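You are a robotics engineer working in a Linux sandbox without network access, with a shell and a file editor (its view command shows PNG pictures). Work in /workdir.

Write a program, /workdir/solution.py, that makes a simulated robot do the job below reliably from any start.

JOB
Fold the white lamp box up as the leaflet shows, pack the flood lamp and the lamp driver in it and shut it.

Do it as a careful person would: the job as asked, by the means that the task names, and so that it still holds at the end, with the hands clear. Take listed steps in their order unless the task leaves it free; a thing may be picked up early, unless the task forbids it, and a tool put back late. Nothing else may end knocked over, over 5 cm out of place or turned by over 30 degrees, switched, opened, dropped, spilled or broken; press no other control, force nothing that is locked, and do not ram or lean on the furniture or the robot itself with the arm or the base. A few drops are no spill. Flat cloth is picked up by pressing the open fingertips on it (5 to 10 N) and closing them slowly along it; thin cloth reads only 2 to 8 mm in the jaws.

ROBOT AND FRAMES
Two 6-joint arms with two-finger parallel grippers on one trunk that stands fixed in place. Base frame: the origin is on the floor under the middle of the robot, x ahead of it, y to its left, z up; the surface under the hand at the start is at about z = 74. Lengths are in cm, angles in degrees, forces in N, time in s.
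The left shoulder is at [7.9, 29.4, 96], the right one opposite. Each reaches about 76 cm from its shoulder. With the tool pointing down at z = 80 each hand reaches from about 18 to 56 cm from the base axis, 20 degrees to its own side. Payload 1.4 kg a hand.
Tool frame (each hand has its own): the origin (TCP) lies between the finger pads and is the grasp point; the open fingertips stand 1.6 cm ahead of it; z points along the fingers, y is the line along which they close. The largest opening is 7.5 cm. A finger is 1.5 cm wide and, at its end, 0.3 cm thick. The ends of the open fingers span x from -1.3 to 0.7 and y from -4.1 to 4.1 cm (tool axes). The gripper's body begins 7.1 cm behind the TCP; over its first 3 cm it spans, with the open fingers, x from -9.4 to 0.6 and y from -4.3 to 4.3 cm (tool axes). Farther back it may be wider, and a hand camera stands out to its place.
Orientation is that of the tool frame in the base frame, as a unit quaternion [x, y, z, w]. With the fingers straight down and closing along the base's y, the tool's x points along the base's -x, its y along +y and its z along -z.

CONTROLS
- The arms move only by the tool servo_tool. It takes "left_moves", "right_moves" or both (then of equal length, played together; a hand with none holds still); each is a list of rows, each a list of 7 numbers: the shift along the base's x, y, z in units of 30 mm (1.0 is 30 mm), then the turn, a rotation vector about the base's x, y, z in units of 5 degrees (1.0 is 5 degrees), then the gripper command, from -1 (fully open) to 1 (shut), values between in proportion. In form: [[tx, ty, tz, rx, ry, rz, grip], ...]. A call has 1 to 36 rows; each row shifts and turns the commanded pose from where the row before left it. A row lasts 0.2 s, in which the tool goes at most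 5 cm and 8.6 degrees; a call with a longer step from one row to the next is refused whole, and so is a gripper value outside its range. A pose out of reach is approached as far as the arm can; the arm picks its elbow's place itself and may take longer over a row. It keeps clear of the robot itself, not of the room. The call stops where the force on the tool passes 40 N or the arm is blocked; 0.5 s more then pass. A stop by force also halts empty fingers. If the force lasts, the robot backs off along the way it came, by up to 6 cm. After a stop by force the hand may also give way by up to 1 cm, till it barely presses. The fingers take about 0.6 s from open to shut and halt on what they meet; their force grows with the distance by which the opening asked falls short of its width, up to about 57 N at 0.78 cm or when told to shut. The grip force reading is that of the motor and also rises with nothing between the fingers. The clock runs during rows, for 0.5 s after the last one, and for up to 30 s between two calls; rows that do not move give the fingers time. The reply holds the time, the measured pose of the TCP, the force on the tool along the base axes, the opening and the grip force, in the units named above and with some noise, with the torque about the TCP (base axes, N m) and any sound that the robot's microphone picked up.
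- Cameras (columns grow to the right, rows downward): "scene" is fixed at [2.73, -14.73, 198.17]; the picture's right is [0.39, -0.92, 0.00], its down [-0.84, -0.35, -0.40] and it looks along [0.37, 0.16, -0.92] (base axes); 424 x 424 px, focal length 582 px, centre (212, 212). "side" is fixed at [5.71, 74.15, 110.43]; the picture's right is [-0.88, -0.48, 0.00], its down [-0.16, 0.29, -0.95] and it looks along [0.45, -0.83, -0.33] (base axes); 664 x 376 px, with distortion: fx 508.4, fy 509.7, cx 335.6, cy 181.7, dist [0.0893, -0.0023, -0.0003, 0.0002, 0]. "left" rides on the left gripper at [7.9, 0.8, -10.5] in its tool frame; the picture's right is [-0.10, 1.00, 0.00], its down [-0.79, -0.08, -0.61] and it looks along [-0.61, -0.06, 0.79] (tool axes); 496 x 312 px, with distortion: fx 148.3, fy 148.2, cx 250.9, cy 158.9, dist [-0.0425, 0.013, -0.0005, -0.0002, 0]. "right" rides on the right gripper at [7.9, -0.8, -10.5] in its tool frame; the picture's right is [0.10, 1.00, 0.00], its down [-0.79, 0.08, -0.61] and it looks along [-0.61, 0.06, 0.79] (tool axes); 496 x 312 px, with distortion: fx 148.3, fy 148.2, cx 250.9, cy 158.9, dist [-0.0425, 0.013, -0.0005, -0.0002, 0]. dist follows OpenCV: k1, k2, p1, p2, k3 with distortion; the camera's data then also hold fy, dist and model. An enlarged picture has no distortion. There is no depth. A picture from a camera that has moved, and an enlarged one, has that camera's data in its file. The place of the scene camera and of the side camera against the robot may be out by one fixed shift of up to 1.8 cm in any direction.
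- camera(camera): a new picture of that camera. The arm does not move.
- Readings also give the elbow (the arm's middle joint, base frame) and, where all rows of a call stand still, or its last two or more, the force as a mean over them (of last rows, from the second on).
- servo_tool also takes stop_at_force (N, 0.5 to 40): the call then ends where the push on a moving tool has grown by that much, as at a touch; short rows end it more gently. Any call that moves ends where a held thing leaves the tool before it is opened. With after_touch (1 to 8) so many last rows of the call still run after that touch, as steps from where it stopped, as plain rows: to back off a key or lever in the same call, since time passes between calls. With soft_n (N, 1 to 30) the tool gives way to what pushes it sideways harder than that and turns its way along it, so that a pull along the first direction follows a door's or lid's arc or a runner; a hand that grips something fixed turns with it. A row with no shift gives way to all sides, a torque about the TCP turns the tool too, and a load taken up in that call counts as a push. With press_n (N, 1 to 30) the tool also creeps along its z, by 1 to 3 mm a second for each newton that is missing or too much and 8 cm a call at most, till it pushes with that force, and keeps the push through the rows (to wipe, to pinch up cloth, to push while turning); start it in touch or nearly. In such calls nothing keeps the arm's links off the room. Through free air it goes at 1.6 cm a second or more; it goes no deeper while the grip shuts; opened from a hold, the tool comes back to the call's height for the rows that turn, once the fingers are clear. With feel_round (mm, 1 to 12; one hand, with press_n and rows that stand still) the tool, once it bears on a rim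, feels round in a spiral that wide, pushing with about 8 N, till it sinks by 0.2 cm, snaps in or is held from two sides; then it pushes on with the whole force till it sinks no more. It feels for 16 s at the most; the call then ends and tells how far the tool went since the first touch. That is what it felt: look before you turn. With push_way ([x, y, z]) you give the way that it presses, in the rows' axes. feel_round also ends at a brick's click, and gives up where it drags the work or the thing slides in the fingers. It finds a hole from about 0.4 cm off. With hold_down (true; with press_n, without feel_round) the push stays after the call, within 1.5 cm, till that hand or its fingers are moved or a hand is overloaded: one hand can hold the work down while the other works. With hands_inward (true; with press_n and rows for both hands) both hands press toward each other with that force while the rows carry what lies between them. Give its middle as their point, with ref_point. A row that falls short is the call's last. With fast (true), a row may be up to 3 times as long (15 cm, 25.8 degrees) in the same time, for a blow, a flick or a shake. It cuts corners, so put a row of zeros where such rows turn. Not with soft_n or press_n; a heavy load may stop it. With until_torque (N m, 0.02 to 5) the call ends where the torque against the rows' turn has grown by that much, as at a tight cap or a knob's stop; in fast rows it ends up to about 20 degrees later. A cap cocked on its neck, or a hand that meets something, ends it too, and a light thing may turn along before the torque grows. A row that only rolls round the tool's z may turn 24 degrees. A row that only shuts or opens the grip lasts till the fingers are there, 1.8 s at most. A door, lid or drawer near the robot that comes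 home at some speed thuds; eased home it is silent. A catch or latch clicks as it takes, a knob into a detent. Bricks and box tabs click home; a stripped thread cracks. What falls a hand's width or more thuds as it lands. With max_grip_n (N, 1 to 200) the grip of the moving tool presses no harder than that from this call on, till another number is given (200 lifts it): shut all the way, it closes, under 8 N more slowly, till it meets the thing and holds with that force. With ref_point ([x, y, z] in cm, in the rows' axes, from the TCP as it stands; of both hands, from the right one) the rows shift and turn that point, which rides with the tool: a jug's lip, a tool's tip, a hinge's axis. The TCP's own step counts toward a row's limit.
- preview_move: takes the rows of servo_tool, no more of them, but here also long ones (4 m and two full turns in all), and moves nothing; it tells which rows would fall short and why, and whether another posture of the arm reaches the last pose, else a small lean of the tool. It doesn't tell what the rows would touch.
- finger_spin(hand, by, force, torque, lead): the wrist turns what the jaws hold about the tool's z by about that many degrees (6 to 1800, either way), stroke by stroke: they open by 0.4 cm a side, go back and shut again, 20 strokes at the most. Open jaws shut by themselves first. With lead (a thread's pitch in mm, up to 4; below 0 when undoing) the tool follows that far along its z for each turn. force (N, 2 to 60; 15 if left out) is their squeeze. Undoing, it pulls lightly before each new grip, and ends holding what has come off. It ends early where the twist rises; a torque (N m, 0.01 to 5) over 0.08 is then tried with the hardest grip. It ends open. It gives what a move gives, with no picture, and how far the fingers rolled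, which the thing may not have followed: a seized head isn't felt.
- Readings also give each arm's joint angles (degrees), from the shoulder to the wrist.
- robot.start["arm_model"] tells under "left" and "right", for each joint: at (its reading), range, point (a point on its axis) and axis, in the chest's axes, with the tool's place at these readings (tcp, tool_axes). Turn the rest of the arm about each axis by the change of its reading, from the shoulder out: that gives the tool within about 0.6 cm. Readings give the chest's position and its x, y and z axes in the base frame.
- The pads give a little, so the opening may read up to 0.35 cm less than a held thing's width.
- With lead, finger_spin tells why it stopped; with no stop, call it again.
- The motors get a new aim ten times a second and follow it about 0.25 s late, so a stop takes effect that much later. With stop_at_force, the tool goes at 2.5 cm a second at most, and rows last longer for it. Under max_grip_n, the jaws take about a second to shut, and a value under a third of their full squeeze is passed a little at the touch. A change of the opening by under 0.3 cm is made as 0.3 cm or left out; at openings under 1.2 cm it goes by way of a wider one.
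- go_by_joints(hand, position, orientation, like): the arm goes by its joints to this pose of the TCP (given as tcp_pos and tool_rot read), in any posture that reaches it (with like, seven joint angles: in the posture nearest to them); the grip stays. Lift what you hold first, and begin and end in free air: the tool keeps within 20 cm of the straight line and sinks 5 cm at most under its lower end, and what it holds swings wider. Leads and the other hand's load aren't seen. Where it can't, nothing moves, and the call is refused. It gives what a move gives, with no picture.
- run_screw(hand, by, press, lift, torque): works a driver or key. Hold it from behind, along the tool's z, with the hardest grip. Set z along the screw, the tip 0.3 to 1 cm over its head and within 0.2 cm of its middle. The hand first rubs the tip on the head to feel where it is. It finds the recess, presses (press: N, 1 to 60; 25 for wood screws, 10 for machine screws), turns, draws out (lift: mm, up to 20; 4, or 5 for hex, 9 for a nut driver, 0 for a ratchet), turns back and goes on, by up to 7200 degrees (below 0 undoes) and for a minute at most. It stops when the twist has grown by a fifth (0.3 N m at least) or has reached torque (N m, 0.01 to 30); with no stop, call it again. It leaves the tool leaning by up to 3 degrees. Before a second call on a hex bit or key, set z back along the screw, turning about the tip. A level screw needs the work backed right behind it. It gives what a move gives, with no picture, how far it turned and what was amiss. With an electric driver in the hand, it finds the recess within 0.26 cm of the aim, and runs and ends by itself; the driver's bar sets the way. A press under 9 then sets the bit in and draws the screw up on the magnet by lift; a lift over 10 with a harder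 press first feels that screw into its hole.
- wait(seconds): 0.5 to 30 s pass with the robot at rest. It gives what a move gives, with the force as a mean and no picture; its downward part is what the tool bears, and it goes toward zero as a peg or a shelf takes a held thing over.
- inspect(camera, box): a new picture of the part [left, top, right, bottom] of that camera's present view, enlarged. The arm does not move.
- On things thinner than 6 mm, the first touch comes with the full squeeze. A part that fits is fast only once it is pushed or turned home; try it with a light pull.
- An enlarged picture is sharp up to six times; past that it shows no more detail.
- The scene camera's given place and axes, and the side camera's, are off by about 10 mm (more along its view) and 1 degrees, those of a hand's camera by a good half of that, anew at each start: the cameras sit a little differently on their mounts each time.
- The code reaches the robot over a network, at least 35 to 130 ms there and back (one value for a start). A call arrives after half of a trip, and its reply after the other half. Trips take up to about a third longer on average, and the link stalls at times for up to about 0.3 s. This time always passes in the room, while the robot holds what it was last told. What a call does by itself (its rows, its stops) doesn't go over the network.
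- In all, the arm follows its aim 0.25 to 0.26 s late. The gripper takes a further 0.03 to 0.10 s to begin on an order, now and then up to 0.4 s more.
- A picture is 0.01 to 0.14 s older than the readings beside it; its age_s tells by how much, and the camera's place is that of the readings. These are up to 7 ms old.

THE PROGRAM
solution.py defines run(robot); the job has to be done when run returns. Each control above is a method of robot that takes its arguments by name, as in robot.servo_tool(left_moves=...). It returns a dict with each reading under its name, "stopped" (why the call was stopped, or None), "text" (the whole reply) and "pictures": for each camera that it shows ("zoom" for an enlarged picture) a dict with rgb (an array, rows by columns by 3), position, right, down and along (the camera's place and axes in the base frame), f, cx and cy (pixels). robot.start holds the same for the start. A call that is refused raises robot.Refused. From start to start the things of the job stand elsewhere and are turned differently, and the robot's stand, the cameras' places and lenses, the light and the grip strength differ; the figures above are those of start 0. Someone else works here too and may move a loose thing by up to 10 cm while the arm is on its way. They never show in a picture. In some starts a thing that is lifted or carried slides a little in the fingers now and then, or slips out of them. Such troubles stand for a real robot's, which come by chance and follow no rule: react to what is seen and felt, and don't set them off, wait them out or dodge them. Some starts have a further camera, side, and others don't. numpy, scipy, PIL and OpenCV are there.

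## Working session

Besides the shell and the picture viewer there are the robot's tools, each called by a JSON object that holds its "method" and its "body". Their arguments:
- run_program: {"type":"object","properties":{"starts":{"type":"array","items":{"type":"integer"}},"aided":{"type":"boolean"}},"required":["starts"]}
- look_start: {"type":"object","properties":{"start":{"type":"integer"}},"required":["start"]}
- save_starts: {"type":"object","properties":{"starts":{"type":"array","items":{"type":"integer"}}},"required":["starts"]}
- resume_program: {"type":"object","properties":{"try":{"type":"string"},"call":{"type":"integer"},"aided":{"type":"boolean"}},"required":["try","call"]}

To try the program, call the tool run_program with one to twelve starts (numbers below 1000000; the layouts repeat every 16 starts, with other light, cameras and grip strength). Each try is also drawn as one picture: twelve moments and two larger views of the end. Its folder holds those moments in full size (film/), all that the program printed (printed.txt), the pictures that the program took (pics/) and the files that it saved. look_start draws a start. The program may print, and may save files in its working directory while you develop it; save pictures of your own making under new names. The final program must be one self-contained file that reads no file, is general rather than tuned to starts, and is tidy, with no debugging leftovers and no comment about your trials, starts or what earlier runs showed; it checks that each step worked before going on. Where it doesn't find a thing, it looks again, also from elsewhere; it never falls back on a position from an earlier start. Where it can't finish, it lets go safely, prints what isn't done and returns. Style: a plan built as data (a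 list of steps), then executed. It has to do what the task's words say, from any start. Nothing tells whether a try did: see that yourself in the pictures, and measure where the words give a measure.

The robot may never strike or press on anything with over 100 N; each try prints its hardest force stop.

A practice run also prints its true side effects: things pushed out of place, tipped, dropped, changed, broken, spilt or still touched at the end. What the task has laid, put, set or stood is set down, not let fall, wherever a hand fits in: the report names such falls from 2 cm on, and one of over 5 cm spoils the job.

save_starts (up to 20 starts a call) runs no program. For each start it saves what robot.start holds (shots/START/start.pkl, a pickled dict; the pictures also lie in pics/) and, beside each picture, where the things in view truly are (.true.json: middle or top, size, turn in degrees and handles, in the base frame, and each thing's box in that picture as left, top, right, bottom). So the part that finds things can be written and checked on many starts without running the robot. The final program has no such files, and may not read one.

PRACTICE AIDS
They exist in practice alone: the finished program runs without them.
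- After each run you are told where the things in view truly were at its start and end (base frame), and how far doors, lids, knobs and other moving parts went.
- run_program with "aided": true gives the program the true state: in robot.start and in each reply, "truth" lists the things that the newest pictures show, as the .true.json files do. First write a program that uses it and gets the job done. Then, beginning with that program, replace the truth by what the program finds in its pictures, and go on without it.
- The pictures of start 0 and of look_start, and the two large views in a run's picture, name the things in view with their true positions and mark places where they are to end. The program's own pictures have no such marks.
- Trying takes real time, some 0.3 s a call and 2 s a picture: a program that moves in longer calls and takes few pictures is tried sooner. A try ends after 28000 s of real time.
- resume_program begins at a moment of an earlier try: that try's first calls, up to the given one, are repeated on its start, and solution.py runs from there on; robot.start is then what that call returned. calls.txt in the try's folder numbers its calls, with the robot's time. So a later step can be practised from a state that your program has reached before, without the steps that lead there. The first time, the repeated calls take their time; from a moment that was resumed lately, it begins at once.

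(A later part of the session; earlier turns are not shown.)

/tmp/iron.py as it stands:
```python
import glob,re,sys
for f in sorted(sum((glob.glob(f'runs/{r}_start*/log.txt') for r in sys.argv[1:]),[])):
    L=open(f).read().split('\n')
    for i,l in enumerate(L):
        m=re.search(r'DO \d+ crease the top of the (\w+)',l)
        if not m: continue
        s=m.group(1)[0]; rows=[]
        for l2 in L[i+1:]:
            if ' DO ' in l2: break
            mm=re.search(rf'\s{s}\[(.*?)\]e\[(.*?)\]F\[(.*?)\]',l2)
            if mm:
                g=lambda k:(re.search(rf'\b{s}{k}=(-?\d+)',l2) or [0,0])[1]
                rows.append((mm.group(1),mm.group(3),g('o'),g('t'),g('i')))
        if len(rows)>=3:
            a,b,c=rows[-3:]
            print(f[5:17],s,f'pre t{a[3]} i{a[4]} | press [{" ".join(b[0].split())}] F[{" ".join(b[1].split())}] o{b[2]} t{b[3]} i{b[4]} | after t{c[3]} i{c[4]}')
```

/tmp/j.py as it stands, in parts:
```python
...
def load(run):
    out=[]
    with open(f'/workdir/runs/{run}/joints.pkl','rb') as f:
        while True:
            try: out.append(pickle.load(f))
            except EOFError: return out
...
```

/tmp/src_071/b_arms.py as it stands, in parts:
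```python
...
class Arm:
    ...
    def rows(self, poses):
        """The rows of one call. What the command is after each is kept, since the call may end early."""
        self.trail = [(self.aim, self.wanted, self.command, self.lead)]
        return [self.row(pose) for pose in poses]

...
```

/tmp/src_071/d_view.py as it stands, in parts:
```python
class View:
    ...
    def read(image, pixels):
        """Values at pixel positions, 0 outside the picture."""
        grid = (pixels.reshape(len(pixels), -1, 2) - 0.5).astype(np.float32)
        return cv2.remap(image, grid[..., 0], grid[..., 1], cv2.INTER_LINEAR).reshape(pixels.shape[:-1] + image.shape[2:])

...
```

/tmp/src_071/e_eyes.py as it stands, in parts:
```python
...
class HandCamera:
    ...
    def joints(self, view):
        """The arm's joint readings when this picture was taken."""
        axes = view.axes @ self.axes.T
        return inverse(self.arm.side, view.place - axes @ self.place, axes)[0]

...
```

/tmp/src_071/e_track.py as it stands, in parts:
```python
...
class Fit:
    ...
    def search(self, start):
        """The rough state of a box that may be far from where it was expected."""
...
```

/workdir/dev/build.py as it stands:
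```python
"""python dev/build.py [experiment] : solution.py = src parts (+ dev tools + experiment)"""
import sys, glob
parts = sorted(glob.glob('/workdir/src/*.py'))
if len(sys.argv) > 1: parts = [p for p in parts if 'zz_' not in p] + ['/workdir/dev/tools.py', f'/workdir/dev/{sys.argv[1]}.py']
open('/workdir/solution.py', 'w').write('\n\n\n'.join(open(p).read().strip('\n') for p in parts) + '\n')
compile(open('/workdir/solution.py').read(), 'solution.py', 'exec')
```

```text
truly, parts that move: white lamp box left wall top turns from 90 (shut) to 0 (open) degrees: -0 at the start, -0.6 to 101 on the way, 93.7 at the end; white lamp box left back ear turns from 90 (shut) to 0 (open) degrees: 0 at the start, -27.2 to 170.3 on the way, 89.5 at the end; white lamp box left outer wall turns from 90 (shut) to 0 (open) degrees: -0 at the start, -0 to 90.5 on the way, 89.6 at the end; white lamp box left inner wall turns from 90 (shut) to 0 (open) degrees: -0 at the start, -0.1 to 103.5 on the way, 85.7 at the end; white lamp box left lid wing turns from 90 (shut) to 0 (open) degrees: 0 at the start, -0.1 to 165.1 on the way, 90.5 at the end; white lamp box left front ear turns from 90 (shut) to 0 (open) degrees: -0 at the start, -30.8 to 169.3 on the way, 89.5 at the end; white lamp box back wall turns from 90 (shut) to 0 (open) degrees: -0 at the start, -0 to 151.9 on the way, 91 at the end; white lamp box lid turns from 90 (shut) to 0 (open) degrees: -0 at the start, -2.9 to 91.4 on the way, 91.4 at the end

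start 259: the program ran to its end; ended at 679 s after 347 calls; force stops 0; side effects: none; picture: runs/081_start259/film.png
truly, at the start (base frame, cm): white lamp box middle [31.5, 3.3, 74.1], turned -66.0 degrees; flood lamp middle [40.8, 31.5, 75.2], turned 168.0 degrees; white lamp box inside top [31.8, 3.5, 74.2], turned -66.0 degrees; lamp driver middle [44.3, -39.6, 74.9], turned -80.0 degrees; white lamp box right front ear middle [28.5, -9.6, 74.1], turned to -0.0 degrees (shut 90.0, open 0.0); white lamp box right outer wall middle [36.3, -7.3, 74.1], turned to -0.0 degrees (shut 90.0, open 0.0); white lamp box right wall top middle [37.6, -10.4, 74.1], turned to -0.0 degrees (shut 90.0, open 0.0); white lamp box right inner wall middle [39.0, -13.3, 74.1], turned to -0.0 degrees (shut 90.0, open 0.0); white lamp box front wall middle [24.0, 0.0, 74.1], turned to 0.0 degrees (shut 90.0, open 0.0); white lamp box right back ear middle [43.1, -3.0, 74.1], turned to 0.0 degrees (shut 90.0, open 0.0); white lamp box back wall middle [39.0, 6.7, 74.1], turned to -0.0 degrees (shut 90.0, open 0.0); red lead middle [27.9, 66.9, 74.3]; red plug middle [37.2, 64.6, 74.6], turned -90.0 degrees; white lamp box right lid wing middle [50.5, 0.9, 74.1], turned to 0.0 degrees (shut 90.0, open 0.0); white lamp box left front ear middle [19.8, 9.7, 74.1], turned to -0.0 degrees (shut 90.0, open 0.0); white lamp box left outer wall middle [26.7, 14.0, 74.1], turned to -0.0 degrees (shut 90.0, open 0.0)
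truly, at the end (base frame, cm): white lamp box middle [38.7, 0.6, 74.1], turned -89.0 degrees; flood lamp middle [38.0, 2.7, 75.4], turned 179.0 degrees; white lamp box inside top [39.1, 0.6, 74.2], turned -89.0 degrees; lamp driver middle [38.6, -3.4, 75.1], turned 1.0 degrees; white lamp box left wall top middle [38.5, 9.0, 80.3], turned to 88.8 degrees (shut 90.0, open 0.0); white lamp box right wall top middle [38.9, -7.8, 80.3], turned to 87.0 degrees (shut 90.0, open 0.0); white lamp box left front ear middle [35.6, 8.9, 77.1], turned to 89.5 degrees (shut 90.0, open 0.0); white lamp box right front ear middle [36.0, -7.9, 77.1], turned to 89.4 degrees (shut 90.0, open 0.0); white lamp box left outer wall middle [38.5, 9.2, 77.2], turned to 89.6 degrees (shut 90.0, open 0.0); white lamp box right outer wall middle [38.9, -8.0, 77.2], turned to 89.6 degrees (shut 90.0, open 0.0); white lamp box left lid wing middle [38.5, 8.3, 77.8], turned to 90.4 degrees (shut 90.0, open 0.0); white lamp box left inner wall middle [38.5, 8.7, 77.3], turned to 90.5 degrees (shut 90.0, open 0.0); white lamp box right lid wing middle [38.9, -7.2, 77.8], turned to 89.1 degrees (shut 90.0, open 0.0); white lamp box right inner wall middle [38.9, -7.5, 77.3], turned to 92.4 degrees (shut 90.0, open 0.0); white lamp box left back ear middle [41.3, 9.0, 77.0], turned to 89.5 degrees (shut 90.0, open 0.0); white lamp box right back ear middle [41.7, -7.7, 77.0], turned to 89.5 degrees (shut 90.0, open 0.0)
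truly, parts that move: white lamp box right front ear turns from 90 (shut) to 0 (open) degrees: -0 at the start, -26.3 to 165.5 on the way, 89.4 at the end; white lamp box right outer wall turns from 90 (shut) to 0 (open) degrees: -0 at the start, -0.1 to 90.4 on the way, 89.6 at the end; white lamp box right wall top turns from 90 (shut) to 0 (open) degrees: -0 at the start, -0 to 91.4 on the way, 87 at the end; white lamp box right inner wall turns from 90 (shut) to 0 (open) degrees: -0 at the start, -0 to 106.7 on the way, 92.4 at the end; white lamp box front wall turns from 90 (shut) to 0 (open) degrees: 0 at the start, -0.1 to 152 on the way, 89.4 at the end; white lamp box right back ear turns from 90 (shut) to 0 (open) degrees: 0 at the start, -44.9 to 149.9 on the way, 89.5 at the end; white lamp box back wall turns from 90 (shut) to 0 (open) degrees: -0 at the start, -0 to 157.2 on the way, 90.9 at the end; white lamp box right lid wing turns from 90 (shut) to 0 (open) degrees: 0 at the start, 0 to 161.5 on the way, 89.1 at the end
```

```bash
cd /workdir; python dev/build.py; md5sum solution.py; for d in runs/081_*; do echo "$(basename $d) $(grep -h SHUFFLED $d/log.txt | cut -d' ' -f4-7) | $(grep -E 'FAILED|ALL DONE|CRASH' $d/log.txt | tail -1 | grep -oE 'FAILED.*|ALL DONE|CRASH|lid=[0-9]+|tuck=[0-9]+' | tr '\n' ' ') | repeats: $(sed -n '/SHUFFLED/,$p' $d/log.txt | grep ' DO ' | awk '{print $3}' | uniq -c | awk '$1>1{printf "%sx%s ",$2,$1}') | stops at: $(awk '/ DO /{s=$3} /TEXT.*force/{printf "%s ", s}' $d/log.txt)"; done; python /tmp/iron.py 081 | sed 's/.*after t//' | cut -d' ' -f1 | sort -n | tr '\n' ' '
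```

```text
f7217770b0645d48f150d238ecfba898  solution.py
081_start248 box 39.1 -1.2 107 | ALL DONE lid=91 tuck=88  | repeats:  | stops at: 23 
081_start249 box 43.1 2.6 125 | ALL DONE lid=91 tuck=88  | repeats:  | stops at: 
081_start250 box 39.7 5.1 -136 | ALL DONE lid=91 tuck=88  | repeats: 3x2 14x2  | stops at: 23 
081_start251 box 44.6 2.9 145 | ALL DONE lid=91 tuck=88  | repeats: 3x2  | stops at: 
081_start252 box 37.8 4.6 -78 | ALL DONE lid=91 tuck=88  | repeats:  | stops at: 16 
081_start253 box 39.4 5.8 -101 | ALL DONE lid=91 tuck=88  | repeats: 4x2  | stops at: 23 
081_start254 box 39.4 3.5 -110 | ALL DONE lid=91 tuck=88  | repeats: 3x2 4x3  | stops at: 4 23 
081_start255 box 46.5 2.8 -126 | ALL DONE lid=91 tuck=88  | repeats:  | stops at: 16 
081_start256 box 46.0 3.4 134 | ALL DONE lid=91 tuck=88  | repeats: 29x3  | stops at: 
081_start257 box 46.4 3.6 145 | ALL DONE lid=91 tuck=88  | repeats:  | stops at: 
081_start258 box 37.6 0.2 77 | ALL DONE lid=91 tuck=88  | repeats: 29x3  | stops at: 23 
081_start259 box 37.6 -3.4 100 | ALL DONE lid=92 tuck=88  | repeats:  | stops at: 
48 49 51 52 52 52 53 53 53 54 54 54 54 54 54 55 57 57 58 58 58 58 59 59 
```

```bash
cd /workdir; for s in 256 258; do echo == $s; sed -n '/DO 29/,/DO 30/p' runs/081_start$s/log.txt | grep -E "DO|SAW|SEE|TEXT" | sed -E 's/front=.*(l[w]=)/\1/; s/(rfe|rbe|lfe|lbe|ro|rt|ri|lo|lt|li)=[0-9]+ ?//g' | cut -c1-130; done; for s in 248 252 253; do grep -B1 -A1 "TEXT.*force" runs/081_start$s/log.txt | sed 's/ box .*//' | cut -c1-260; done
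```

```text
== 256
314:616s DO 29 fold the left wing in
328:654s SAW (35.5,4.5,14.6) err -0.6 -0.1 -0.6 tuck+13 lw+8 0.020/0.57! 0.002/0.81
328:654s SEE box 36.2 4.7 15 t0 lw=1 rw=-1 
328:654s DO 29 set the box square before the robot
334:678s SAW (39.8,-0.1,-2.1) err -0.4 0.2 0.7 tuck+11 lw+7 rw+5 0.001/0.83
334:678s SEE box 40.3 -0.2 -3 t0 lw=1 rw=-1 
334:678s DO 29 fold the left wing in
344:706s SAW (39.9,-0.2,-1.9) err -0.2 0.0 -0.1 tuck+8 rw+5 0.001/0.77
344:706s SEE box 40.2 -0.1 -2 t0 lw=90 
344:706s DO 30 fold the tuck flap
== 258
296:560s DO 29 fold the left wing in
310:597s SAW (35.9,4.3,16.2) err -0.8 -0.0 0.2 tuck+11 lw+8 0.017/0.53! 0.001/0.78
310:597s SEE box 36.2 4.4 16 t0 lw=1 rw=-1 
310:597s DO 29 set the box square before the robot
316:621s SAW (39.7,-0.3,-2.5) err -0.5 0.1 0.6 tuck+9 lw+7 rw+5 0.001/0.81
316:621s SEE box 39.7 -0.3 -3 t0 lw=1 rw=-1 
316:621s DO 29 fold the left wing in
326:648s SAW (39.8,-0.2,-2.7) err -0.0 0.1 0.4 tuck+9 lw+5 rw+6 0.002/0.68
326:648s SEE box 39.3 -0.2 -3 t0 lw=90 
326:648s DO 30 fold the tuck flap
275:549s   l[-3.  15.   8.6]e[-1.   0.2 -0.3]F[ 0 -1 -1]
276:550s   TEXT stopped in row 3 (right hand): the force on the tool passed its limit at 40 N (the readings are from after the stop); the commanded pose is now the measured one
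277:552s   r[-0.8 -3.8  0.1]e[-0.6  0.  -0.1]F[ 0  0 17]
208:381s   r[ -2.5 -14.8   8.7]e[-0.5  0.1 -0.2]F[ 2  2 -1]
209:383s   TEXT stopped in row 3 (left hand): the force on the tool passed its limit at 40 N (the readings are from after the stop); the commanded pose is now the measured one
210:384s   l[-0.7  4.5 -0. ]e[-0.7  0.4 -0.2]F[ 0  1 18]
245:487s   l[-2.7 14.8  8.8]e[-0.7 -0.  -0.1]F[ 1 -1 -2]
246:488s   TEXT stopped in row 3 (right hand): the force on the tool passed its limit at 40 N (the readings are from after the stop); the commanded pose is now the measured one
247:490s   r[-0.8 -3.9  0. ]e[-0.6 -0.5 -0.2]F[ 1  1 17]
```

```bash
cd /workdir; for s in 256 258; do sed -n '/DO 29/,/SAW/p' runs/081_start$s/log.txt | sed -E 's/(front|rfe|rbe|lfe|lbe|ro|rt|ri|lo|lt|li)=[0-9]+ ?//g' | cut -c1-210; grep -B3 -m1 "DO 29" runs/081_start$s/log.txt | grep -E "SAW" | cut -c1-120; done; sed -n '/^def hold_lid/,/^def fold_tuck/p' src/h_shut.py
```

```text
314:616s DO 29 fold the left wing in
315:622s   r[  5.1 -16.3  11.6]e[-0.  -0.3 -0.4]F[-1  0  1] l[ 1.9 20.8 15. ]e[-0.1 -0.2 -0. ]F[-1  0  0] box 39.1 0.3 -3 t0 back=89 
316:624s   r[ 5.4 -6.2 10. ]e[ 0.3 -0.   0. ]F[0 0 1] box 38.6 5.8 7 t0 back=89 
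317:628s   r[ 5.6 -6.2  9.8]e[ 0.5 -0.  -0.2]F[-1  0  0] box 38.6 5.9 7 t0 back=89 rw=1 
318:629s   l[ 7.4 15.8 10.3]e[-0.2  0.3 -0.2]F[-1 -1  0] box 38.6 5.9 7 t0 back=89 rw=1 
319:631s   l[ 7.5 11.1  9.9]e[-0.1 -0.1  0.1]F[2 2 0] box 38.6 5.9 7 t0 back=90 rw=1 
320:637s   l[ 4.9  4.5 10.1]e[ 0.2 -0.4  0.3]F[ 0  0 -1] box 36.4 4.7 14 t0 back=91 lid=1 tuck=1 lw=1 
321:641s   l[ 2.2 20.8 15.2]e[ 0.1 -0.2  0.2]F[1 0 0] box 36.2 4.7 15 t0 back=91 lid=2 tuck=1 lw=1 
322:644s   l[-3.2 21.4 14. ]e[-0.2 -0.   0. ]F[1 0 0] box 36.2 4.7 15 t0 back=91 lid=2 tuck=1 lw=1 
325:650s   r[  2.4 -20.7  15.3]e[0.4 0.3 0.3]F[ 1  0 -1] box 36.2 4.7 15 t0 back=90 lid=-2 tuck=1 lw=1 rw=-1 
326:654s   l[-7.4 23.4 16. ]e[ 0.1 -0.1 -0. ]F[-2  0 -1] r[ -5.  -24.5  16. ]e[ 0. -0. -0.]F[-2  0  0] box 36.2 4.7 15 t0 back=90 lid=-2 tuck=1 lw=1 rw=-1 
328:654s SAW (35.5,4.5,14.6) err -0.6 -0.1 -0.6 tuck+13 lw+8 0.020/0.57! 0.002/0.81
328:654s DO 29 set the box square before the robot
329:668s   l[-5.8  3.4  7.6]e[-0.6  0.4 -0.4]F[0 0 1] r[-11.2 -37.1  16.2]e[-0.  -0.2  0.2]F[-3  1  0] box 36.2 4.7 15 t0 back=90 lid=-2 tuck=1 lw=1 rw=-1 
330:671s   l[-5.5  2.7  4. ]e[-0.1 -0.2 -0. ]F[0 1 3] box 35.6 4.5 15 t0 back=90 lid=-1 tuck=1 lw=1 rw=-1 
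331:676s   l[-0.2 -2.1  9.3]e[ 0.5 -0.2  0.3]F[-1  0  0] box 40.3 -0.2 -3 t0 back=90 tuck=1 lw=1 rw=-1 
332:678s   l[ 1.4 11.5 12.9]e[-0.1  0.  -0.1]F[ 1 -1 -1] r[-10.5 -26.8  16. ]e[ 0.1 -0.1 -0. ]F[2 0 0] box 40.3 -0.2 -3 t0 back=90 tuck=1 lw=1 rw=-1 
334:678s SAW (39.8,-0.1,-2.1) err -0.4 0.2 0.7 tuck+11 lw+7 rw+5 0.001/0.83
334:678s DO 29 fold the left wing in
335:684s   r[  5.  -16.1  11.9]e[-0.1 -0.1 -0.1]F[-1  1  1] l[ 1.9 21.  15. ]e[-0.1 -0.   0. ]F[-2 -1  0] box 40.3 -0.2 -3 t0 back=90 tuck=1 lw=1 rw=-1 
336:686s   r[ 5.3 -6.1 10. ]e[ 0.2  0.1 -0. ]F[ 0 -1  1] box 40.3 -0.2 -3 t0 back=90 tuck=1 lw=1 rw=-1 
337:690s   r[ 5.6 -6.   9.9]e[ 0.5  0.2 -0.1]F[0 0 3] box 40.3 -0.2 -3 t0 back=90 tuck=1 lw=1 rw=-1 
338:692s   l[ 7.3 15.5 10.4]e[-0.3 -0.  -0.1]F[-2 -1  1] box 40.4 -0.2 -3 t0 back=90 tuck=1 lw=1 rw=-1 
339:693s   l[ 7.5 11.1 10. ]e[-0.1 -0.1  0.2]F[ 3  0 -1] box 40.4 -0.2 -3 t0 back=90 tuck=1 lw=1 rw=-1 
340:699s   l[ 4.8  4.5 10. ]e[ 0.  -0.5  0.2]F[-2  0 -1] box 40.2 -0.2 -2 t0 back=90 tuck=1 lw=165 
341:703s   l[ 2.2 20.5 15.3]e[ 0.1 -0.5  0.3]F[0 0 0] box 40.2 -0.2 -3 t0 back=90 tuck=1 lw=90 
342:706s   l[-3.1 21.3 14. ]e[-0.1 -0.2 -0. ]F[1 0 0] box 40.2 -0.1 -2 t0 back=90 tuck=1 lw=90 
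344:706s SAW (39.9,-0.2,-1.9) err -0.2 0.0 -0.1 tuck+8 rw+5 0.001/0.77
314:616s SAW (38.3,0.1,-2.9) err -0.7 -0.0 -0.1 tuck+15 lw+5 rw+6 0.002/0.79
296:560s DO 29 fold the left wing in
297:565s   r[  4.8 -16.2  11.7]e[-0.3 -0.2 -0.3]F[-1  0  0] l[ 2.  21.  14.9]e[-0.   0.  -0.1]F[-2  0 -1] box 39.3 1.0 -3 t0 back=89 tuck=-1 rw=-1 
298:567s   r[ 5.1 -6.5 10.3]e[ 0.  -0.3  0.3]F[0 0 2] box 38.8 6.1 9 t0 back=89 tuck=-1 rw=1 
299:571s   r[ 5.2 -6.4 10.1]e[ 0.1 -0.2  0.1]F[0 0 1] box 38.8 6.1 9 t0 back=89 tuck=-1 
300:572s   l[ 7.3 15.7  9.9]e[-0.3  0.2 -0.6]F[-2 -2  1] box 38.8 6.1 9 t0 back=89 tuck=-1 
301:574s   l[ 7.4 11.   9.8]e[-0.2 -0.2 -0. ]F[ 1  1 -1] box 38.8 6.1 9 t0 back=89 tuck=-1 
302:580s   l[ 4.7  4.4 10.2]e[-0.  -0.5  0.4]F[-1  0  1] box 36.8 4.4 12 t0 back=91 lid=3 tuck=2 lw=1 rw=-2 
303:584s   l[ 2.2 20.9 15.1]e[ 0.2 -0.1  0.1]F[ 0  0 -1] box 36.2 4.4 16 t0 back=91 lid=2 tuck=2 lw=1 rw=-1 
304:587s   l[-3.1 21.4 14.1]e[-0.1 -0.1  0.1]F[1 0 0] box 36.2 4.4 16 t0 back=91 lid=2 tuck=2 lw=1 rw=-1 
307:593s   r[  2.4 -21.   15.3]e[ 0.4 -0.   0.3]F[-1  0  0] box 36.2 4.4 16 t0 back=90 lid=-1 tuck=2 lw=1 rw=-1 
308:597s   l[-8.1 23.  16.1]e[-0.1  0.1  0.1]F[-1 -1 -1] r[ -6.  -25.2  16.1]e[-0.2 -0.1  0.1]F[-2 -1 -1] box 36.2 4.4 16 t0 back=90 lid=-1 tuck=2 lw=1 rw=-1 
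310:597s SAW (35.9,4.3,16.2) err -0.8 -0.0 0.2 tuck+11 lw+8 0.017/0.53! 0.001/0.78
310:597s DO 29 set the box square before the robot
311:611s   l[-5.8  3.5  7.8]e[-0.6  0.5 -0.2]F[1 1 1] r[-12.7 -36.6  16.1]e[-0.1 -0.4  0.1]F[-2  1 -1] box 36.2 4.4 16 t0 back=90 lid=-1 tuck=2 lw=1 rw=-1 
312:614s   l[-5.3  2.7  4. ]e[ 0.  -0.1  0. ]F[0 1 3] box 35.7 4.2 16 t0 back=90 tuck=2 lw=1 rw=-1 
313:618s   l[-1.  -1.7  9.3]e[ 0.1 -0.3  0.3]F[0 0 0] box 39.7 -0.3 -3 t0 back=90 tuck=2 lw=1 rw=-1 
314:621s   l[ 1.4 12.  12.9]e[-0.1  0.2 -0.1]F[1 0 0] r[-11.6 -26.2  15.9]e[ 0.1 -0.1 -0.1]F[2 0 1] box 39.7 -0.3 -3 t0 back=90 tuck=2 lw=1 rw=-1 
316:621s SAW (39.7,-0.3,-2.5) err -0.5 0.1 0.6 tuck+9 lw+7 rw+5 0.001/0.81
316:621s DO 29 fold the left wing in
317:626s   r[  5.1 -16.2  11.5]e[-0.1 -0.2 -0.5]F[-1  0 -1] l[ 1.8 21.1 15.1]e[-0.2  0.1  0.1]F[-2 -1  1] box 39.7 -0.3 -3 t0 back=90 tuck=2 lw=1 rw=-1 
318:628s   r[ 4.7 -6.4  9.7]e[-0.4 -0.2 -0.3]F[1 0 1] box 39.7 -0.3 -3 t0 back=90 tuck=2 lw=1 rw=-1 
319:632s   r[ 5.1 -6.3  9.7]e[ 0.  -0.1 -0.3]F[0 0 2] box 39.5 -0.3 -3 t0 back=91 tuck=2 lw=1 
320:633s   l[ 7.2 15.7 10. ]e[-0.4  0.2 -0.5]F[-1  0  0] box 39.5 -0.3 -3 t0 back=91 tuck=2 lw=1 
321:635s   l[ 7.3 11.1  9.8]e[-0.3 -0.1  0. ]F[2 2 0] box 39.5 -0.3 -3 t0 back=91 tuck=2 lw=1 
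322:641s   l[4.6 4.5 9.9]e[-0.2 -0.5  0.1]F[-2  1  0] box 39.3 -0.2 -3 t0 back=91 tuck=2 lw=165 
323:645s   l[ 2.1 20.9 15.3]e[ 0.1 -0.1  0.3]F[1 0 0] box 39.3 -0.2 -3 t0 back=90 tuck=2 lw=90 
324:648s   l[-3.1 21.3 14. ]e[-0.1 -0.1 -0. ]F[1 1 0] box 39.3 -0.2 -3 t0 back=90 tuck=2 lw=90 
326:648s SAW (39.8,-0.2,-2.7) err -0.0 0.1 0.4 tuck+9 lw+5 rw+6 0.002/0.68
296:560s SAW (38.9,0.7,-2.6) err -0.9 -0.2 0.5 tuck+15 lw+5 rw+5 0.004/0.75
def hold_lid(job, side):
    """Pinches the lid across its flat wing. From there the cameras see the lid edge on, which tells little."""
    job.steady(side, [BESIDE_LID] + across_lid([(2, -2, 16, 12), (2, -2, 6.2, 10)]), across_lid([(0, 0, 6.2, 10)] * 5), BESIDE_LID,
               across_lid([(1.5, -1.5, 6.2, 10)] * 3 + [(1.5, -1.5, 15.5, 11)]) + [BESIDE_LID], look=False)


def hold_front(job, side):
    """Pinches the front wall."""
    def pose(z, gap):
        return -HALF_WIDTH, 4 + (z - 4.5) * 0.5, z, -90, 0, 32, gap
    beside = (-5, 19, 15, -75, 0, 40, 3.5)
    job.steady(side, [beside, pose(9, 3.5), pose(4.5, 3.5)], [pose(4.5, 0)] * 5, BESIDE_LID, [pose(4.5, 3)] * 3 + [pose(10, 3), beside])


def fold_wing(job, side):
    """The front fingertip sweeps a wing round till it nearly lies on the lid, which the rear finger backs."""
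    def stage(angle, push=0):
        radius = np.interp(angle, (135, 165), (3.4, 3.0))
        front = radius * sin(angle) + np.interp(angle, (0, 90, 180), (-0.6, 0, 0.2))
        rear = min(front, np.interp(angle, (135, 160), (-1.3, -0.2)))
        return front, rear, WING_HINGE + radius * cos(angle) + np.interp(angle, (0, 90, 180), (0, 0.45, 0)), 9.8, push * (angle > 80)
    other_flat = job.angles[f'{NAME[-side]} wing'] < 15
    (hold_lid if other_flat else hold_front)(job, -side)
    job.go({side: [BESIDE_LID] + across_lid([(-2.5, -2.5, 15.5, 10.5)])}, step=2.5, max_grip_n=200)
    job.go({side: across_lid([(-2.5, -2.5, 11.2, 9.8)])}, step=1)
    job.go({side: across_lid([stage(angle, 2) for angle in between(0, WING_OVERFOLD)] + [stage(WING_OVERFOLD, 2)] * 8)}, step=0.8)
    job.go({side: across_lid([stage(angle) for angle in between(WING_OVERFOLD, 70)] + [(3.2, -1.2, 16, 12)]) + [BESIDE_LID]}, step=1.5)
    job.go({side: [BESIDE_BOX]})
    job.see({f'{NAME[side]} wing': 86})


def way_of(angle):
    """The direction of a panel that is turned this far from upright toward the front."""
    return vec(-sin(angle), 0, cos(angle))


def on_lid(lid, y, posture, force=0.0, radius=7.5, off=0.0):
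    """A fingertip on the outside of the lid."""
    normal = way_of(lid - 90)
    return (*(vec(LID_X, y, LID_HINGE) + radius * way_of(lid) + (0.45 + off) * normal), *posture, 0, -force * normal)


def on_tuck(lid, tuck, y, posture, force=0.0, radius=4.0, off=0.0):
    """A fingertip on the outside of the tuck flap."""
    normal = way_of(lid + tuck - 90)
    tip = vec(LID_X, y, LID_HINGE) + LID_DEPTH * way_of(lid) + radius * way_of(lid + tuck) + (0.45 + off) * normal
    return (*tip, *posture, 0, -force * normal)


def lid_angle(job):
    return job.angles['lid'] + job.angles['back'] - 90


def fold_tuck(job):
```

```bash
cd /workdir; sed -n '1,/^def hold_lid/p' src/h_shut.py; python - <<'E'
import pickle,glob,re
for d in sorted(glob.glob('/workdir/runs/081_*')+glob.glob('/workdir/runs/070_*')):
    L=open(d+'/log.txt').read().split('\n'); J={}
    with open(d+'/joints.pkl','rb') as f:
        while True:
            try: r=pickle.load(f)
            except EOFError: break
            J[r[0],r[1]]=r[-1]
    i=next(k for k,l in enumerate(L) if 'DO 29 fold the left' in l)
    saw=[l for l in L[:i] if 'SAW' in l][-1]; rows=[l for l in L[i+1:i+6] if ' r[' in l][:3]
    ns=[int(l.split(':')[0]) for l in rows]; before=max(n for n,s in J if s==-1 and n<ns[0])
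    print(d[-12:], re.search(r'err \S+ \S+ \S+',saw)[0], 'gaps',J[before,-1],[J.get((n,-1)) for n in ns], [re.search(r'r\[\s*(\S+)',l)[1] for l in rows], 'y',[re.search(r'box \S+ (\S+)',l)[1] for l in rows[:2]], re.search(r'back=\d+( lid=-?\d+)?',rows[0])[0])
E
```

```text
LID_X, LID_HINGE = HALF_WIDTH, HEIGHT + 0.1
BESIDE_LID = (2, 21, 15, -80, 0, 55)
WING_OVERFOLD, TUCK_OVERFOLD = 165, 125
SHUT_Y = -1
AJAR, SHUT = {'lid': 8, 'tuck': 65}, {'lid': 91, 'tuck': 88}


def across_lid(stages):
    """Poses of a hand that reaches in from the side and closes across the upright lid.

    A stage: how far the front and the rear pad are before the lid, the fingertips' y and z, and their push toward the middle.
    """
    def pose(front, rear, y, z, push=0):
        return LID_X - (front + rear) / 2, y, z, -90, 0, 75, front - rear, (0, -push, 0)
    return [pose(*stage) for stage in stages]


def hold_lid(job, side):
070_start212 err -0.2 0.1 -0.1 gaps 4.12 [4.03, 4.03, 0.15] ['5.2', '5.', '5.4'] y ['0.5', '0.5'] back=89
070_start213 err -0.5 -0.0 1.2 gaps 4.07 [4.0, 4.0, 0.18] ['4.7', '5.', '5.4'] y ['0.6', '0.6'] back=89
070_start214 err -0.2 -0.1 0.5 gaps 4.09 [4.02, 4.02, 0.15] ['4.9', '4.9', '5.2'] y ['0.7', '0.7'] back=89
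070_start215 err -0.7 -0.2 1.0 gaps 4.08 [4.04, 4.04, 0.16] ['5.2', '4.9', '5.2'] y ['-1.0', '-1.0'] back=90
070_start216 err -0.3 0.0 0.2 gaps 4.08 [3.97, 3.97, 0.15] ['5.1', '5.', '5.3'] y ['0.7', '0.7'] back=89
070_start217 err -0.5 -0.2 -0.4 gaps 4.09 [3.94, 3.94, 0.16] ['5.', '5.1', '5.3'] y ['0.9', '0.9'] back=89
070_start218 err -0.5 0.2 1.1 gaps 4.09 [4.03, 4.03, 0.14] ['4.8', '4.8', '5.3'] y ['-0.3', '-0.3'] back=89 lid=-1
070_start219 err -0.6 0.0 1.0 gaps 4.08 [4.03, 4.03, 0.18] ['4.7', '4.8', '5.4'] y ['1.1', '1.1'] back=89
070_start220 err -0.6 -0.0 0.3 gaps 4.09 [4.01, 4.01, 0.17] ['5.3', '4.9', '5.3'] y ['-0.3', '-0.3'] back=89
070_start221 err -0.6 -0.1 -0.4 gaps 4.09 [4.03, 4.03, 0.17] ['4.6', '4.8', '5.2'] y ['-1.1', '-1.1'] back=89
070_start222 err -0.6 0.0 0.4 gaps 4.08 [3.96, 3.96, 0.16] ['5.1', '5.', '5.3'] y ['-1.3', '-1.3'] back=89
070_start223 err -0.3 0.1 1.1 gaps 4.08 [3.96, 3.96, 0.16] ['5.', '5.', '5.4'] y ['-0.1', '-0.1'] back=89
081_start248 err -0.2 0.1 -0.1 gaps 4.09 [4.03, 4.03, 0.17] ['5.', '4.9', '5.2'] y ['0.2', '0.2'] back=89
081_start249 err -0.5 -0.1 0.4 gaps 4.09 [4.05, 4.05, 0.14] ['5.', '5.', '5.3'] y ['0.4', '0.4'] back=89
081_start250 err -0.5 -0.3 -0.1 gaps 4.08 [4.02, 4.02, 0.16] ['5.2', '4.8', '5.2'] y ['-0.9', '-0.9'] back=89
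081_start251 err -0.6 0.1 0.0 gaps 4.08 [4.04, 4.04, 0.16] ['4.8', '5.2', '5.4'] y ['0.3', '0.3'] back=89
081_start252 err -0.5 -0.2 -1.0 gaps 4.09 [4.0, 4.0, 0.16] ['5.', '5.1', '5.4'] y ['-0.4', '-0.4'] back=89
081_start253 err -0.2 -0.1 -0.7 gaps 4.14 [4.0, 4.0, 0.14] ['4.7', '4.8', '5.2'] y ['-1.1', '-1.1'] back=89
081_start254 err -0.9 -0.2 1.1 gaps 4.08 [4.01, 4.01, 0.17] ['4.6', '5.1', '5.5'] y ['-0.4', '-0.4'] back=89
081_start255 err -0.2 -0.0 1.0 gaps 4.1 [4.0, 4.0, 0.15] ['4.9', '5.1', '5.3'] y ['-0.2', '-0.2'] back=89
081_start256 err -0.7 -0.0 -0.1 gaps 4.08 [4.0, 4.0, 0.0] ['5.1', '5.4', '5.6'] y ['0.3', '5.8'] back=89
081_start257 err -0.7 -0.0 0.2 gaps 4.08 [4.0, 4.0, 0.16] ['5.4', '5.1', '5.4'] y ['1.1', '1.1'] back=89
081_start258 err -0.9 -0.2 0.5 gaps 4.08 [4.01, 4.01, 0.0] ['4.8', '5.1', '5.2'] y ['1.0', '6.1'] back=89
081_start259 err -0.6 -0.1 0.3 gaps 4.08 [3.96, 3.96, 0.18] ['5.1', '5.', '5.4'] y ['0.3', '0.3'] back=89
```

```bash
cd /workdir; for s in 248 252; do grep -B5 -A3 "TEXT.*force" runs/081_start$s/log.txt | sed 's/ box .*//' | cut -c1-230; done; sed -n '/^class Arms/,$p' src/b_arms.py
```

```text
272:539s CP after 22
272:539s DO 23 raise the left side wall
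273:543s   l[-2.2 18.9  2.3]e[-0.2 -0.2 -0. ]F[1 0 2]
274:545s   l[-1.7 18.3  2.8]e[ 0.2 -0.8  0.5]F[0 1 4]
275:549s   l[-3.  15.   8.6]e[-1.   0.2 -0.3]F[ 0 -1 -1]
276:550s   TEXT stopped in row 3 (right hand): the force on the tool passed its limit at 40 N (the readings are from after the stop); the commanded pose is now the measured one
277:552s   r[-0.8 -3.8  0.1]e[-0.6  0.  -0.1]F[ 0  0 17]
278:553s   l[-1.9 17.4 12.4]e[0.1 0.3 0.2]F[-1  1 -1]
280:553s SAW (38.7,0.6,-1.1) err -0.3 0.3 0.2 lfe-10 0.002/0.77
205:371s CP after 15
205:371s DO 16 raise the right side wall
206:376s   r[ -2.3 -18.8   2.3]e[-0.3  0.4 -0. ]F[0 0 0]
207:378s   r[ -2.  -18.2   2.8]e[-0.   0.9  0.5]F[ 0 -1  3]
208:381s   r[ -2.5 -14.8   8.7]e[-0.5  0.1 -0.2]F[ 2  2 -1]
209:383s   TEXT stopped in row 3 (left hand): the force on the tool passed its limit at 40 N (the readings are from after the stop); the commanded pose is now the measured one
210:384s   l[-0.7  4.5 -0. ]e[-0.7  0.4 -0.2]F[ 0  1 18]
211:386s   r[ -1.8 -17.6  12.5]e[ 0.1 -0.5  0.3]F[ 0  0 -1]
213:386s SAW (38.9,-0.4,-3.9) err -0.4 -0.0 -0.0 lfe-6 ri-5 0.001/0.89
class Arms(dict):
    """Both arms, by side."""

    def __init__(self, robot):
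        super().__init__({side: Arm(side, robot.start) for side in NAME})
        self.robot, self.reading, self.clicks = robot, robot.start, 0

    def call(self, control, **arguments):
        try:
            self.reading = getattr(self.robot, control)(**arguments)
        except self.robot.Refused as refusal:
            raise Trouble(f'the robot refused a move ({refusal})') from refusal
        for arm in self.values():
            arm.note(self.reading)
        self.clicks += self.reading['text'].count('click')
        return self.reading['text']

    def reaches(self, side, poses):
        """Asks the robot whether the arm gets through these poses, if the other one is out of the way."""
        text = self.robot.preview_move(**{NAME[side] + '_moves': copy(self[side]).rows(poses)})['text']
        return 'short' not in text or 'other arm' in text

    def make_sure(self, arm):
        """In free air, a hand whose command is no longer known exactly is given it anew."""
        astray = np.linalg.norm(arm.pose().tip - arm.aim.tip) > 1.3
        if (arm.unsure or astray) and arm.aim.tip[2] > TABLE + 7.5 and not arm.aim.push.any() and arm.allows(arm.aim):
            place, axes = forward(arm.side, arm.wanted)[:2]
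            with suppress(Trouble):
                self.call('go_by_joints', hand=arm.name, position=place.tolist(), like=np.insert(arm.wanted, 2, 0).tolist(),
                          orientation=Rotation.from_matrix(axes).as_quat().tolist())
                arm.command, arm.lead, arm.unsure = (place, axes), np.zeros(6), False

    def paths(self, ways, step, swing):
        """The ways, in steps that are short enough for one row each. The hands pass their n-th poses together."""
        paths = {side: [self[side].aim] for side in ways}
        for k in range(max(map(len, ways.values()))):
            legs = {side: (paths[side][-1], way[min(k, len(way) - 1)]) for side, way in ways.items()}
            count = int(np.ceil(max(max(np.linalg.norm(b.tip - a.tip + (b.push - a.push) * SOFTNESS) / step,
                                        np.linalg.norm(turn_of(b.axes @ a.axes.T)) / swing, 0.1) for a, b in legs.values()) - 1e-6))
            for side, (a, b) in legs.items():
                paths[side] += [a.toward(b, n / count) for n in range(1, count + 1)]
        return {side: path[1:] for side, path in paths.items()}

    def halt(self, moving):
        """A stop ends the push of both hands; one that only holds the work takes its push up again."""
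        holds = {side: [arm.aim] for side, arm in self.items() if side not in moving and arm.aim.push.any()}
        for arm in self.values():
            arm.rest()
        if holds:
            self.move(holds, step=1.0)

    def move(self, ways, step=3.5, swing=7.0, carrying=False, **options):
        """ways: for each side a list of poses. Returns whether the hands got through them.

        The move goes on after a row that falls a little short, after a jolt to the other hand, and after
        card has slid out from between the fingers.
        """
        for side in ways:
            self.make_sure(self[side])
        stops = 0
        while all(ways.values()):
            paths = self.paths(ways, step, swing)
            rows = {NAME[side] + '_moves': self[side].rows(path[:36]) for side, path in paths.items()}
            every = np.array(sum(rows.values(), []))
            long_rows = np.linalg.norm(every[:, :3], axis=1).max() > 1.65 or np.linalg.norm(every[:, 3:6], axis=1).max() > 1.7
            text = self.call('servo_tool', **rows, **options, **({'fast': True} if long_rows else {}))
            done = len(every) // len(rows)
            if self.reading['stopped']:
                self.halt(ways)
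                stops, stop = stops + 1, re.search(r'stopped in row (\d+) \((left|right) hand\)(.*left the tool)?', text)
                if carrying or stops > 3 or not stop or stop[2] + '_moves' in rows and not stop[3]:
                    return False
                done = int(stop[1]) - 1
            else:
                short = {name: (int(row), float(far), float(angle)) for name, row, far, angle
                         in re.findall(r'(left|right) hand out of reach.*?row (\d+).*?short by ([\d.]+) cm and ([\d.]+)', text)}
                done = max((row for row, _, _ in short.values()), default=done)
                for side in ways:
                    self[side].back_to(done, *short.get(NAME[side], ())[1:])
                if any(far > 4 or angle > 12 for _, far, angle in short.values()):
                    for side in ways:
                        self[side].rest()
                    return False
            ways = {side: path[done:] for side, path in paths.items()}
        return True
```

```bash
cd /workdir; md5sum solution.py; ls src; cat src/h_shut.py
```

```text
f7217770b0645d48f150d238ecfba898  solution.py
a_core.py
b_arms.py
c_model.py
d_view.py
d_witems.py
e_eyes.py
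e_track.py
f_job.py
f_kblank.py
f_litems.py
g_fold.py
h_shut.py
z_run.py
zz_run.py
LID_X, LID_HINGE = HALF_WIDTH, HEIGHT + 0.1
BESIDE_LID = (2, 21, 15, -80, 0, 55)
WING_OVERFOLD, TUCK_OVERFOLD = 165, 125
SHUT_Y = -1
AJAR, SHUT = {'lid': 8, 'tuck': 65}, {'lid': 91, 'tuck': 88}


def across_lid(stages):
    """Poses of a hand that reaches in from the side and closes across the upright lid.

    A stage: how far the front and the rear pad are before the lid, the fingertips' y and z, and their push toward the middle.
    """
    def pose(front, rear, y, z, push=0):
        return LID_X - (front + rear) / 2, y, z, -90, 0, 75, front - rear, (0, -push, 0)
    return [pose(*stage) for stage in stages]


def hold_lid(job, side):
    """Pinches the lid across its flat wing. From there the cameras see the lid edge on, which tells little."""
    job.steady(side, [BESIDE_LID] + across_lid([(2, -2, 16, 12), (2, -2, 6.2, 10)]), across_lid([(0, 0, 6.2, 10)] * 5), BESIDE_LID,
               across_lid([(1.5, -1.5, 6.2, 10)] * 3 + [(1.5, -1.5, 15.5, 11)]) + [BESIDE_LID], look=False)


def hold_front(job, side):
    """Pinches the front wall."""
    def pose(z, gap):
        return -HALF_WIDTH, 4 + (z - 4.5) * 0.5, z, -90, 0, 32, gap
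    beside = (-5, 19, 15, -75, 0, 40, 3.5)
    job.steady(side, [beside, pose(9, 3.5), pose(4.5, 3.5)], [pose(4.5, 0)] * 5, BESIDE_LID, [pose(4.5, 3)] * 3 + [pose(10, 3), beside])


def fold_wing(job, side):
    """The front fingertip sweeps a wing round till it nearly lies on the lid, which the rear finger backs."""
    def stage(angle, push=0):
        radius = np.interp(angle, (135, 165), (3.4, 3.0))
        front = radius * sin(angle) + np.interp(angle, (0, 90, 180), (-0.6, 0, 0.2))
        rear = min(front, np.interp(angle, (135, 160), (-1.3, -0.2)))
        return front, rear, WING_HINGE + radius * cos(angle) + np.interp(angle, (0, 90, 180), (0, 0.45, 0)), 9.8, push * (angle > 80)
    other_flat = job.angles[f'{NAME[-side]} wing'] < 15
    (hold_lid if other_flat else hold_front)(job, -side)
    job.go({side: [BESIDE_LID] + across_lid([(-2.5, -2.5, 15.5, 10.5)])}, step=2.5, max_grip_n=200)
    job.go({side: across_lid([(-2.5, -2.5, 11.2, 9.8)])}, step=1)
    job.go({side: across_lid([stage(angle, 2) for angle in between(0, WING_OVERFOLD)] + [stage(WING_OVERFOLD, 2)] * 8)}, step=0.8)
    job.go({side: across_lid([stage(angle) for angle in between(WING_OVERFOLD, 70)] + [(3.2, -1.2, 16, 12)]) + [BESIDE_LID]}, step=1.5)
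    job.go({side: [BESIDE_BOX]})
    job.see({f'{NAME[side]} wing': 86})


def way_of(angle):
    """The direction of a panel that is turned this far from upright toward the front."""
    return vec(-sin(angle), 0, cos(angle))


def on_lid(lid, y, posture, force=0.0, radius=7.5, off=0.0):
    """A fingertip on the outside of the lid."""
    normal = way_of(lid - 90)
    return (*(vec(LID_X, y, LID_HINGE) + radius * way_of(lid) + (0.45 + off) * normal), *posture, 0, -force * normal)


def on_tuck(lid, tuck, y, posture, force=0.0, radius=4.0, off=0.0):
    """A fingertip on the outside of the tuck flap."""
    normal = way_of(lid + tuck - 90)
    tip = vec(LID_X, y, LID_HINGE) + LID_DEPTH * way_of(lid) + radius * way_of(lid + tuck) + (0.45 + off) * normal
    return (*tip, *posture, 0, -force * normal)


def lid_angle(job):
    return job.angles['lid'] + job.angles['back'] - 90


def fold_tuck(job):
    """A fingertip sweeps the tuck flap forward and down."""
    (hold_lid if job.angles['right wing'] < 15 else hold_front)(job, RIGHT)
    lid, start, posture = lid_angle(job), max(job.angles['tuck'] - 15, -3), (0, -5, 55)
    job.go({LEFT: [(6, 18, 20, *posture), on_tuck(lid, start, 9, posture, off=2), on_tuck(lid, start, 2, posture, off=1.5)]})
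    way = [on_tuck(lid, angle, 2, posture, 2) for angle in between(start, TUCK_OVERFOLD)]
    job.go({LEFT: way + way[-1:] * 3}, step=1.0)
    job.go({LEFT: [on_tuck(lid, angle, 2, posture) for angle in between(TUCK_OVERFOLD, 50)] + [(0, 17, 22, *posture)]}, step=2)
    job.see({'tuck': 65})


def shut_lid(job):
    """The left fingertip steers the tuck flap in behind the front wall; the right one follows the lid and presses it down.

    The two stay in one line, so that they do not turn the box. A lid that holds the finger back has caught on a wing.
    """
    job.let_go()
    job.see(AJAR)
    lid, tuck = lid_angle(job), job.angles['tuck']
    steering, pressing = (-70, -25, 35), (0, 0, 50)
    steer, follow = partial(on_tuck, y=SHUT_Y, posture=steering, radius=3.7), partial(on_lid, y=-SHUT_Y, posture=pressing)
    lids = between(np.clip(lid + 15, 18, 58), 60, 8)
    over_lid = [follow(lid, y=y, radius=radius, off=2.5) for y, radius in ((12, 12), (4, 11.5), (-SHUT_Y, 10))]
    way_in = [(5, 19, 18, *pressing), *over_lid, follow(lid, off=2)]
    job.go({LEFT: [(-2, 16, 22, *steering)], RIGHT: way_in})
    job.go({LEFT: [steer(lid, tuck, off=1.5)]})
    job.go({LEFT: [steer(lid + share * 4, tuck + share * (90 - tuck), force=share) for share in (0, 0.5, 1)]
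            + [steer(min(lid + 8, 58), 105, force=1.3), steer(lids[0] - 3, 116, force=1.3)]}, step=0.6)
    job.go({RIGHT: [follow(lids[0] - 8)]}, step=1.0)
    job.go({LEFT: [steer(angle, 116, force=1.3) for angle in lids], RIGHT: [follow(angle, force=1.2) for angle in (*lids, 66, 72)]}, step=0.7)
    caught = np.linalg.norm(job.arms[RIGHT].pose().tip - job.arms[RIGHT].aim.tip) > 2.5
    if caught:
        job.go({RIGHT: [follow(angle) for angle in between(60, lid + 15)] + way_in[::-1]}, step=2)
    job.go({LEFT: [(x, SHUT_Y, z, *steering) for x, z in ((-5, 8), (-8, 9))]}, step=0.8)
    job.go({LEFT: [(-6, 18, 14, *steering)]})
    if not caught:
        job.go({RIGHT: [follow(angle, force=force) for angle, force in ((82, 2), (90, 3), (92, 6))]}, step=0.6)
        job.arms.call('wait', seconds=4)
        job.go({RIGHT: [follow(90), follow(90, off=3), (-2, 18, 14, *pressing)]}, step=1.5)
    job.go({side: [job.stand_by(side)] for side in NAME})
    job.see(AJAR if caught else SHUT)
    if caught and square(job):
        fold_wing(job, min(NAME, key=lambda side: job.angles[f'{NAME[side]} wing']))
```

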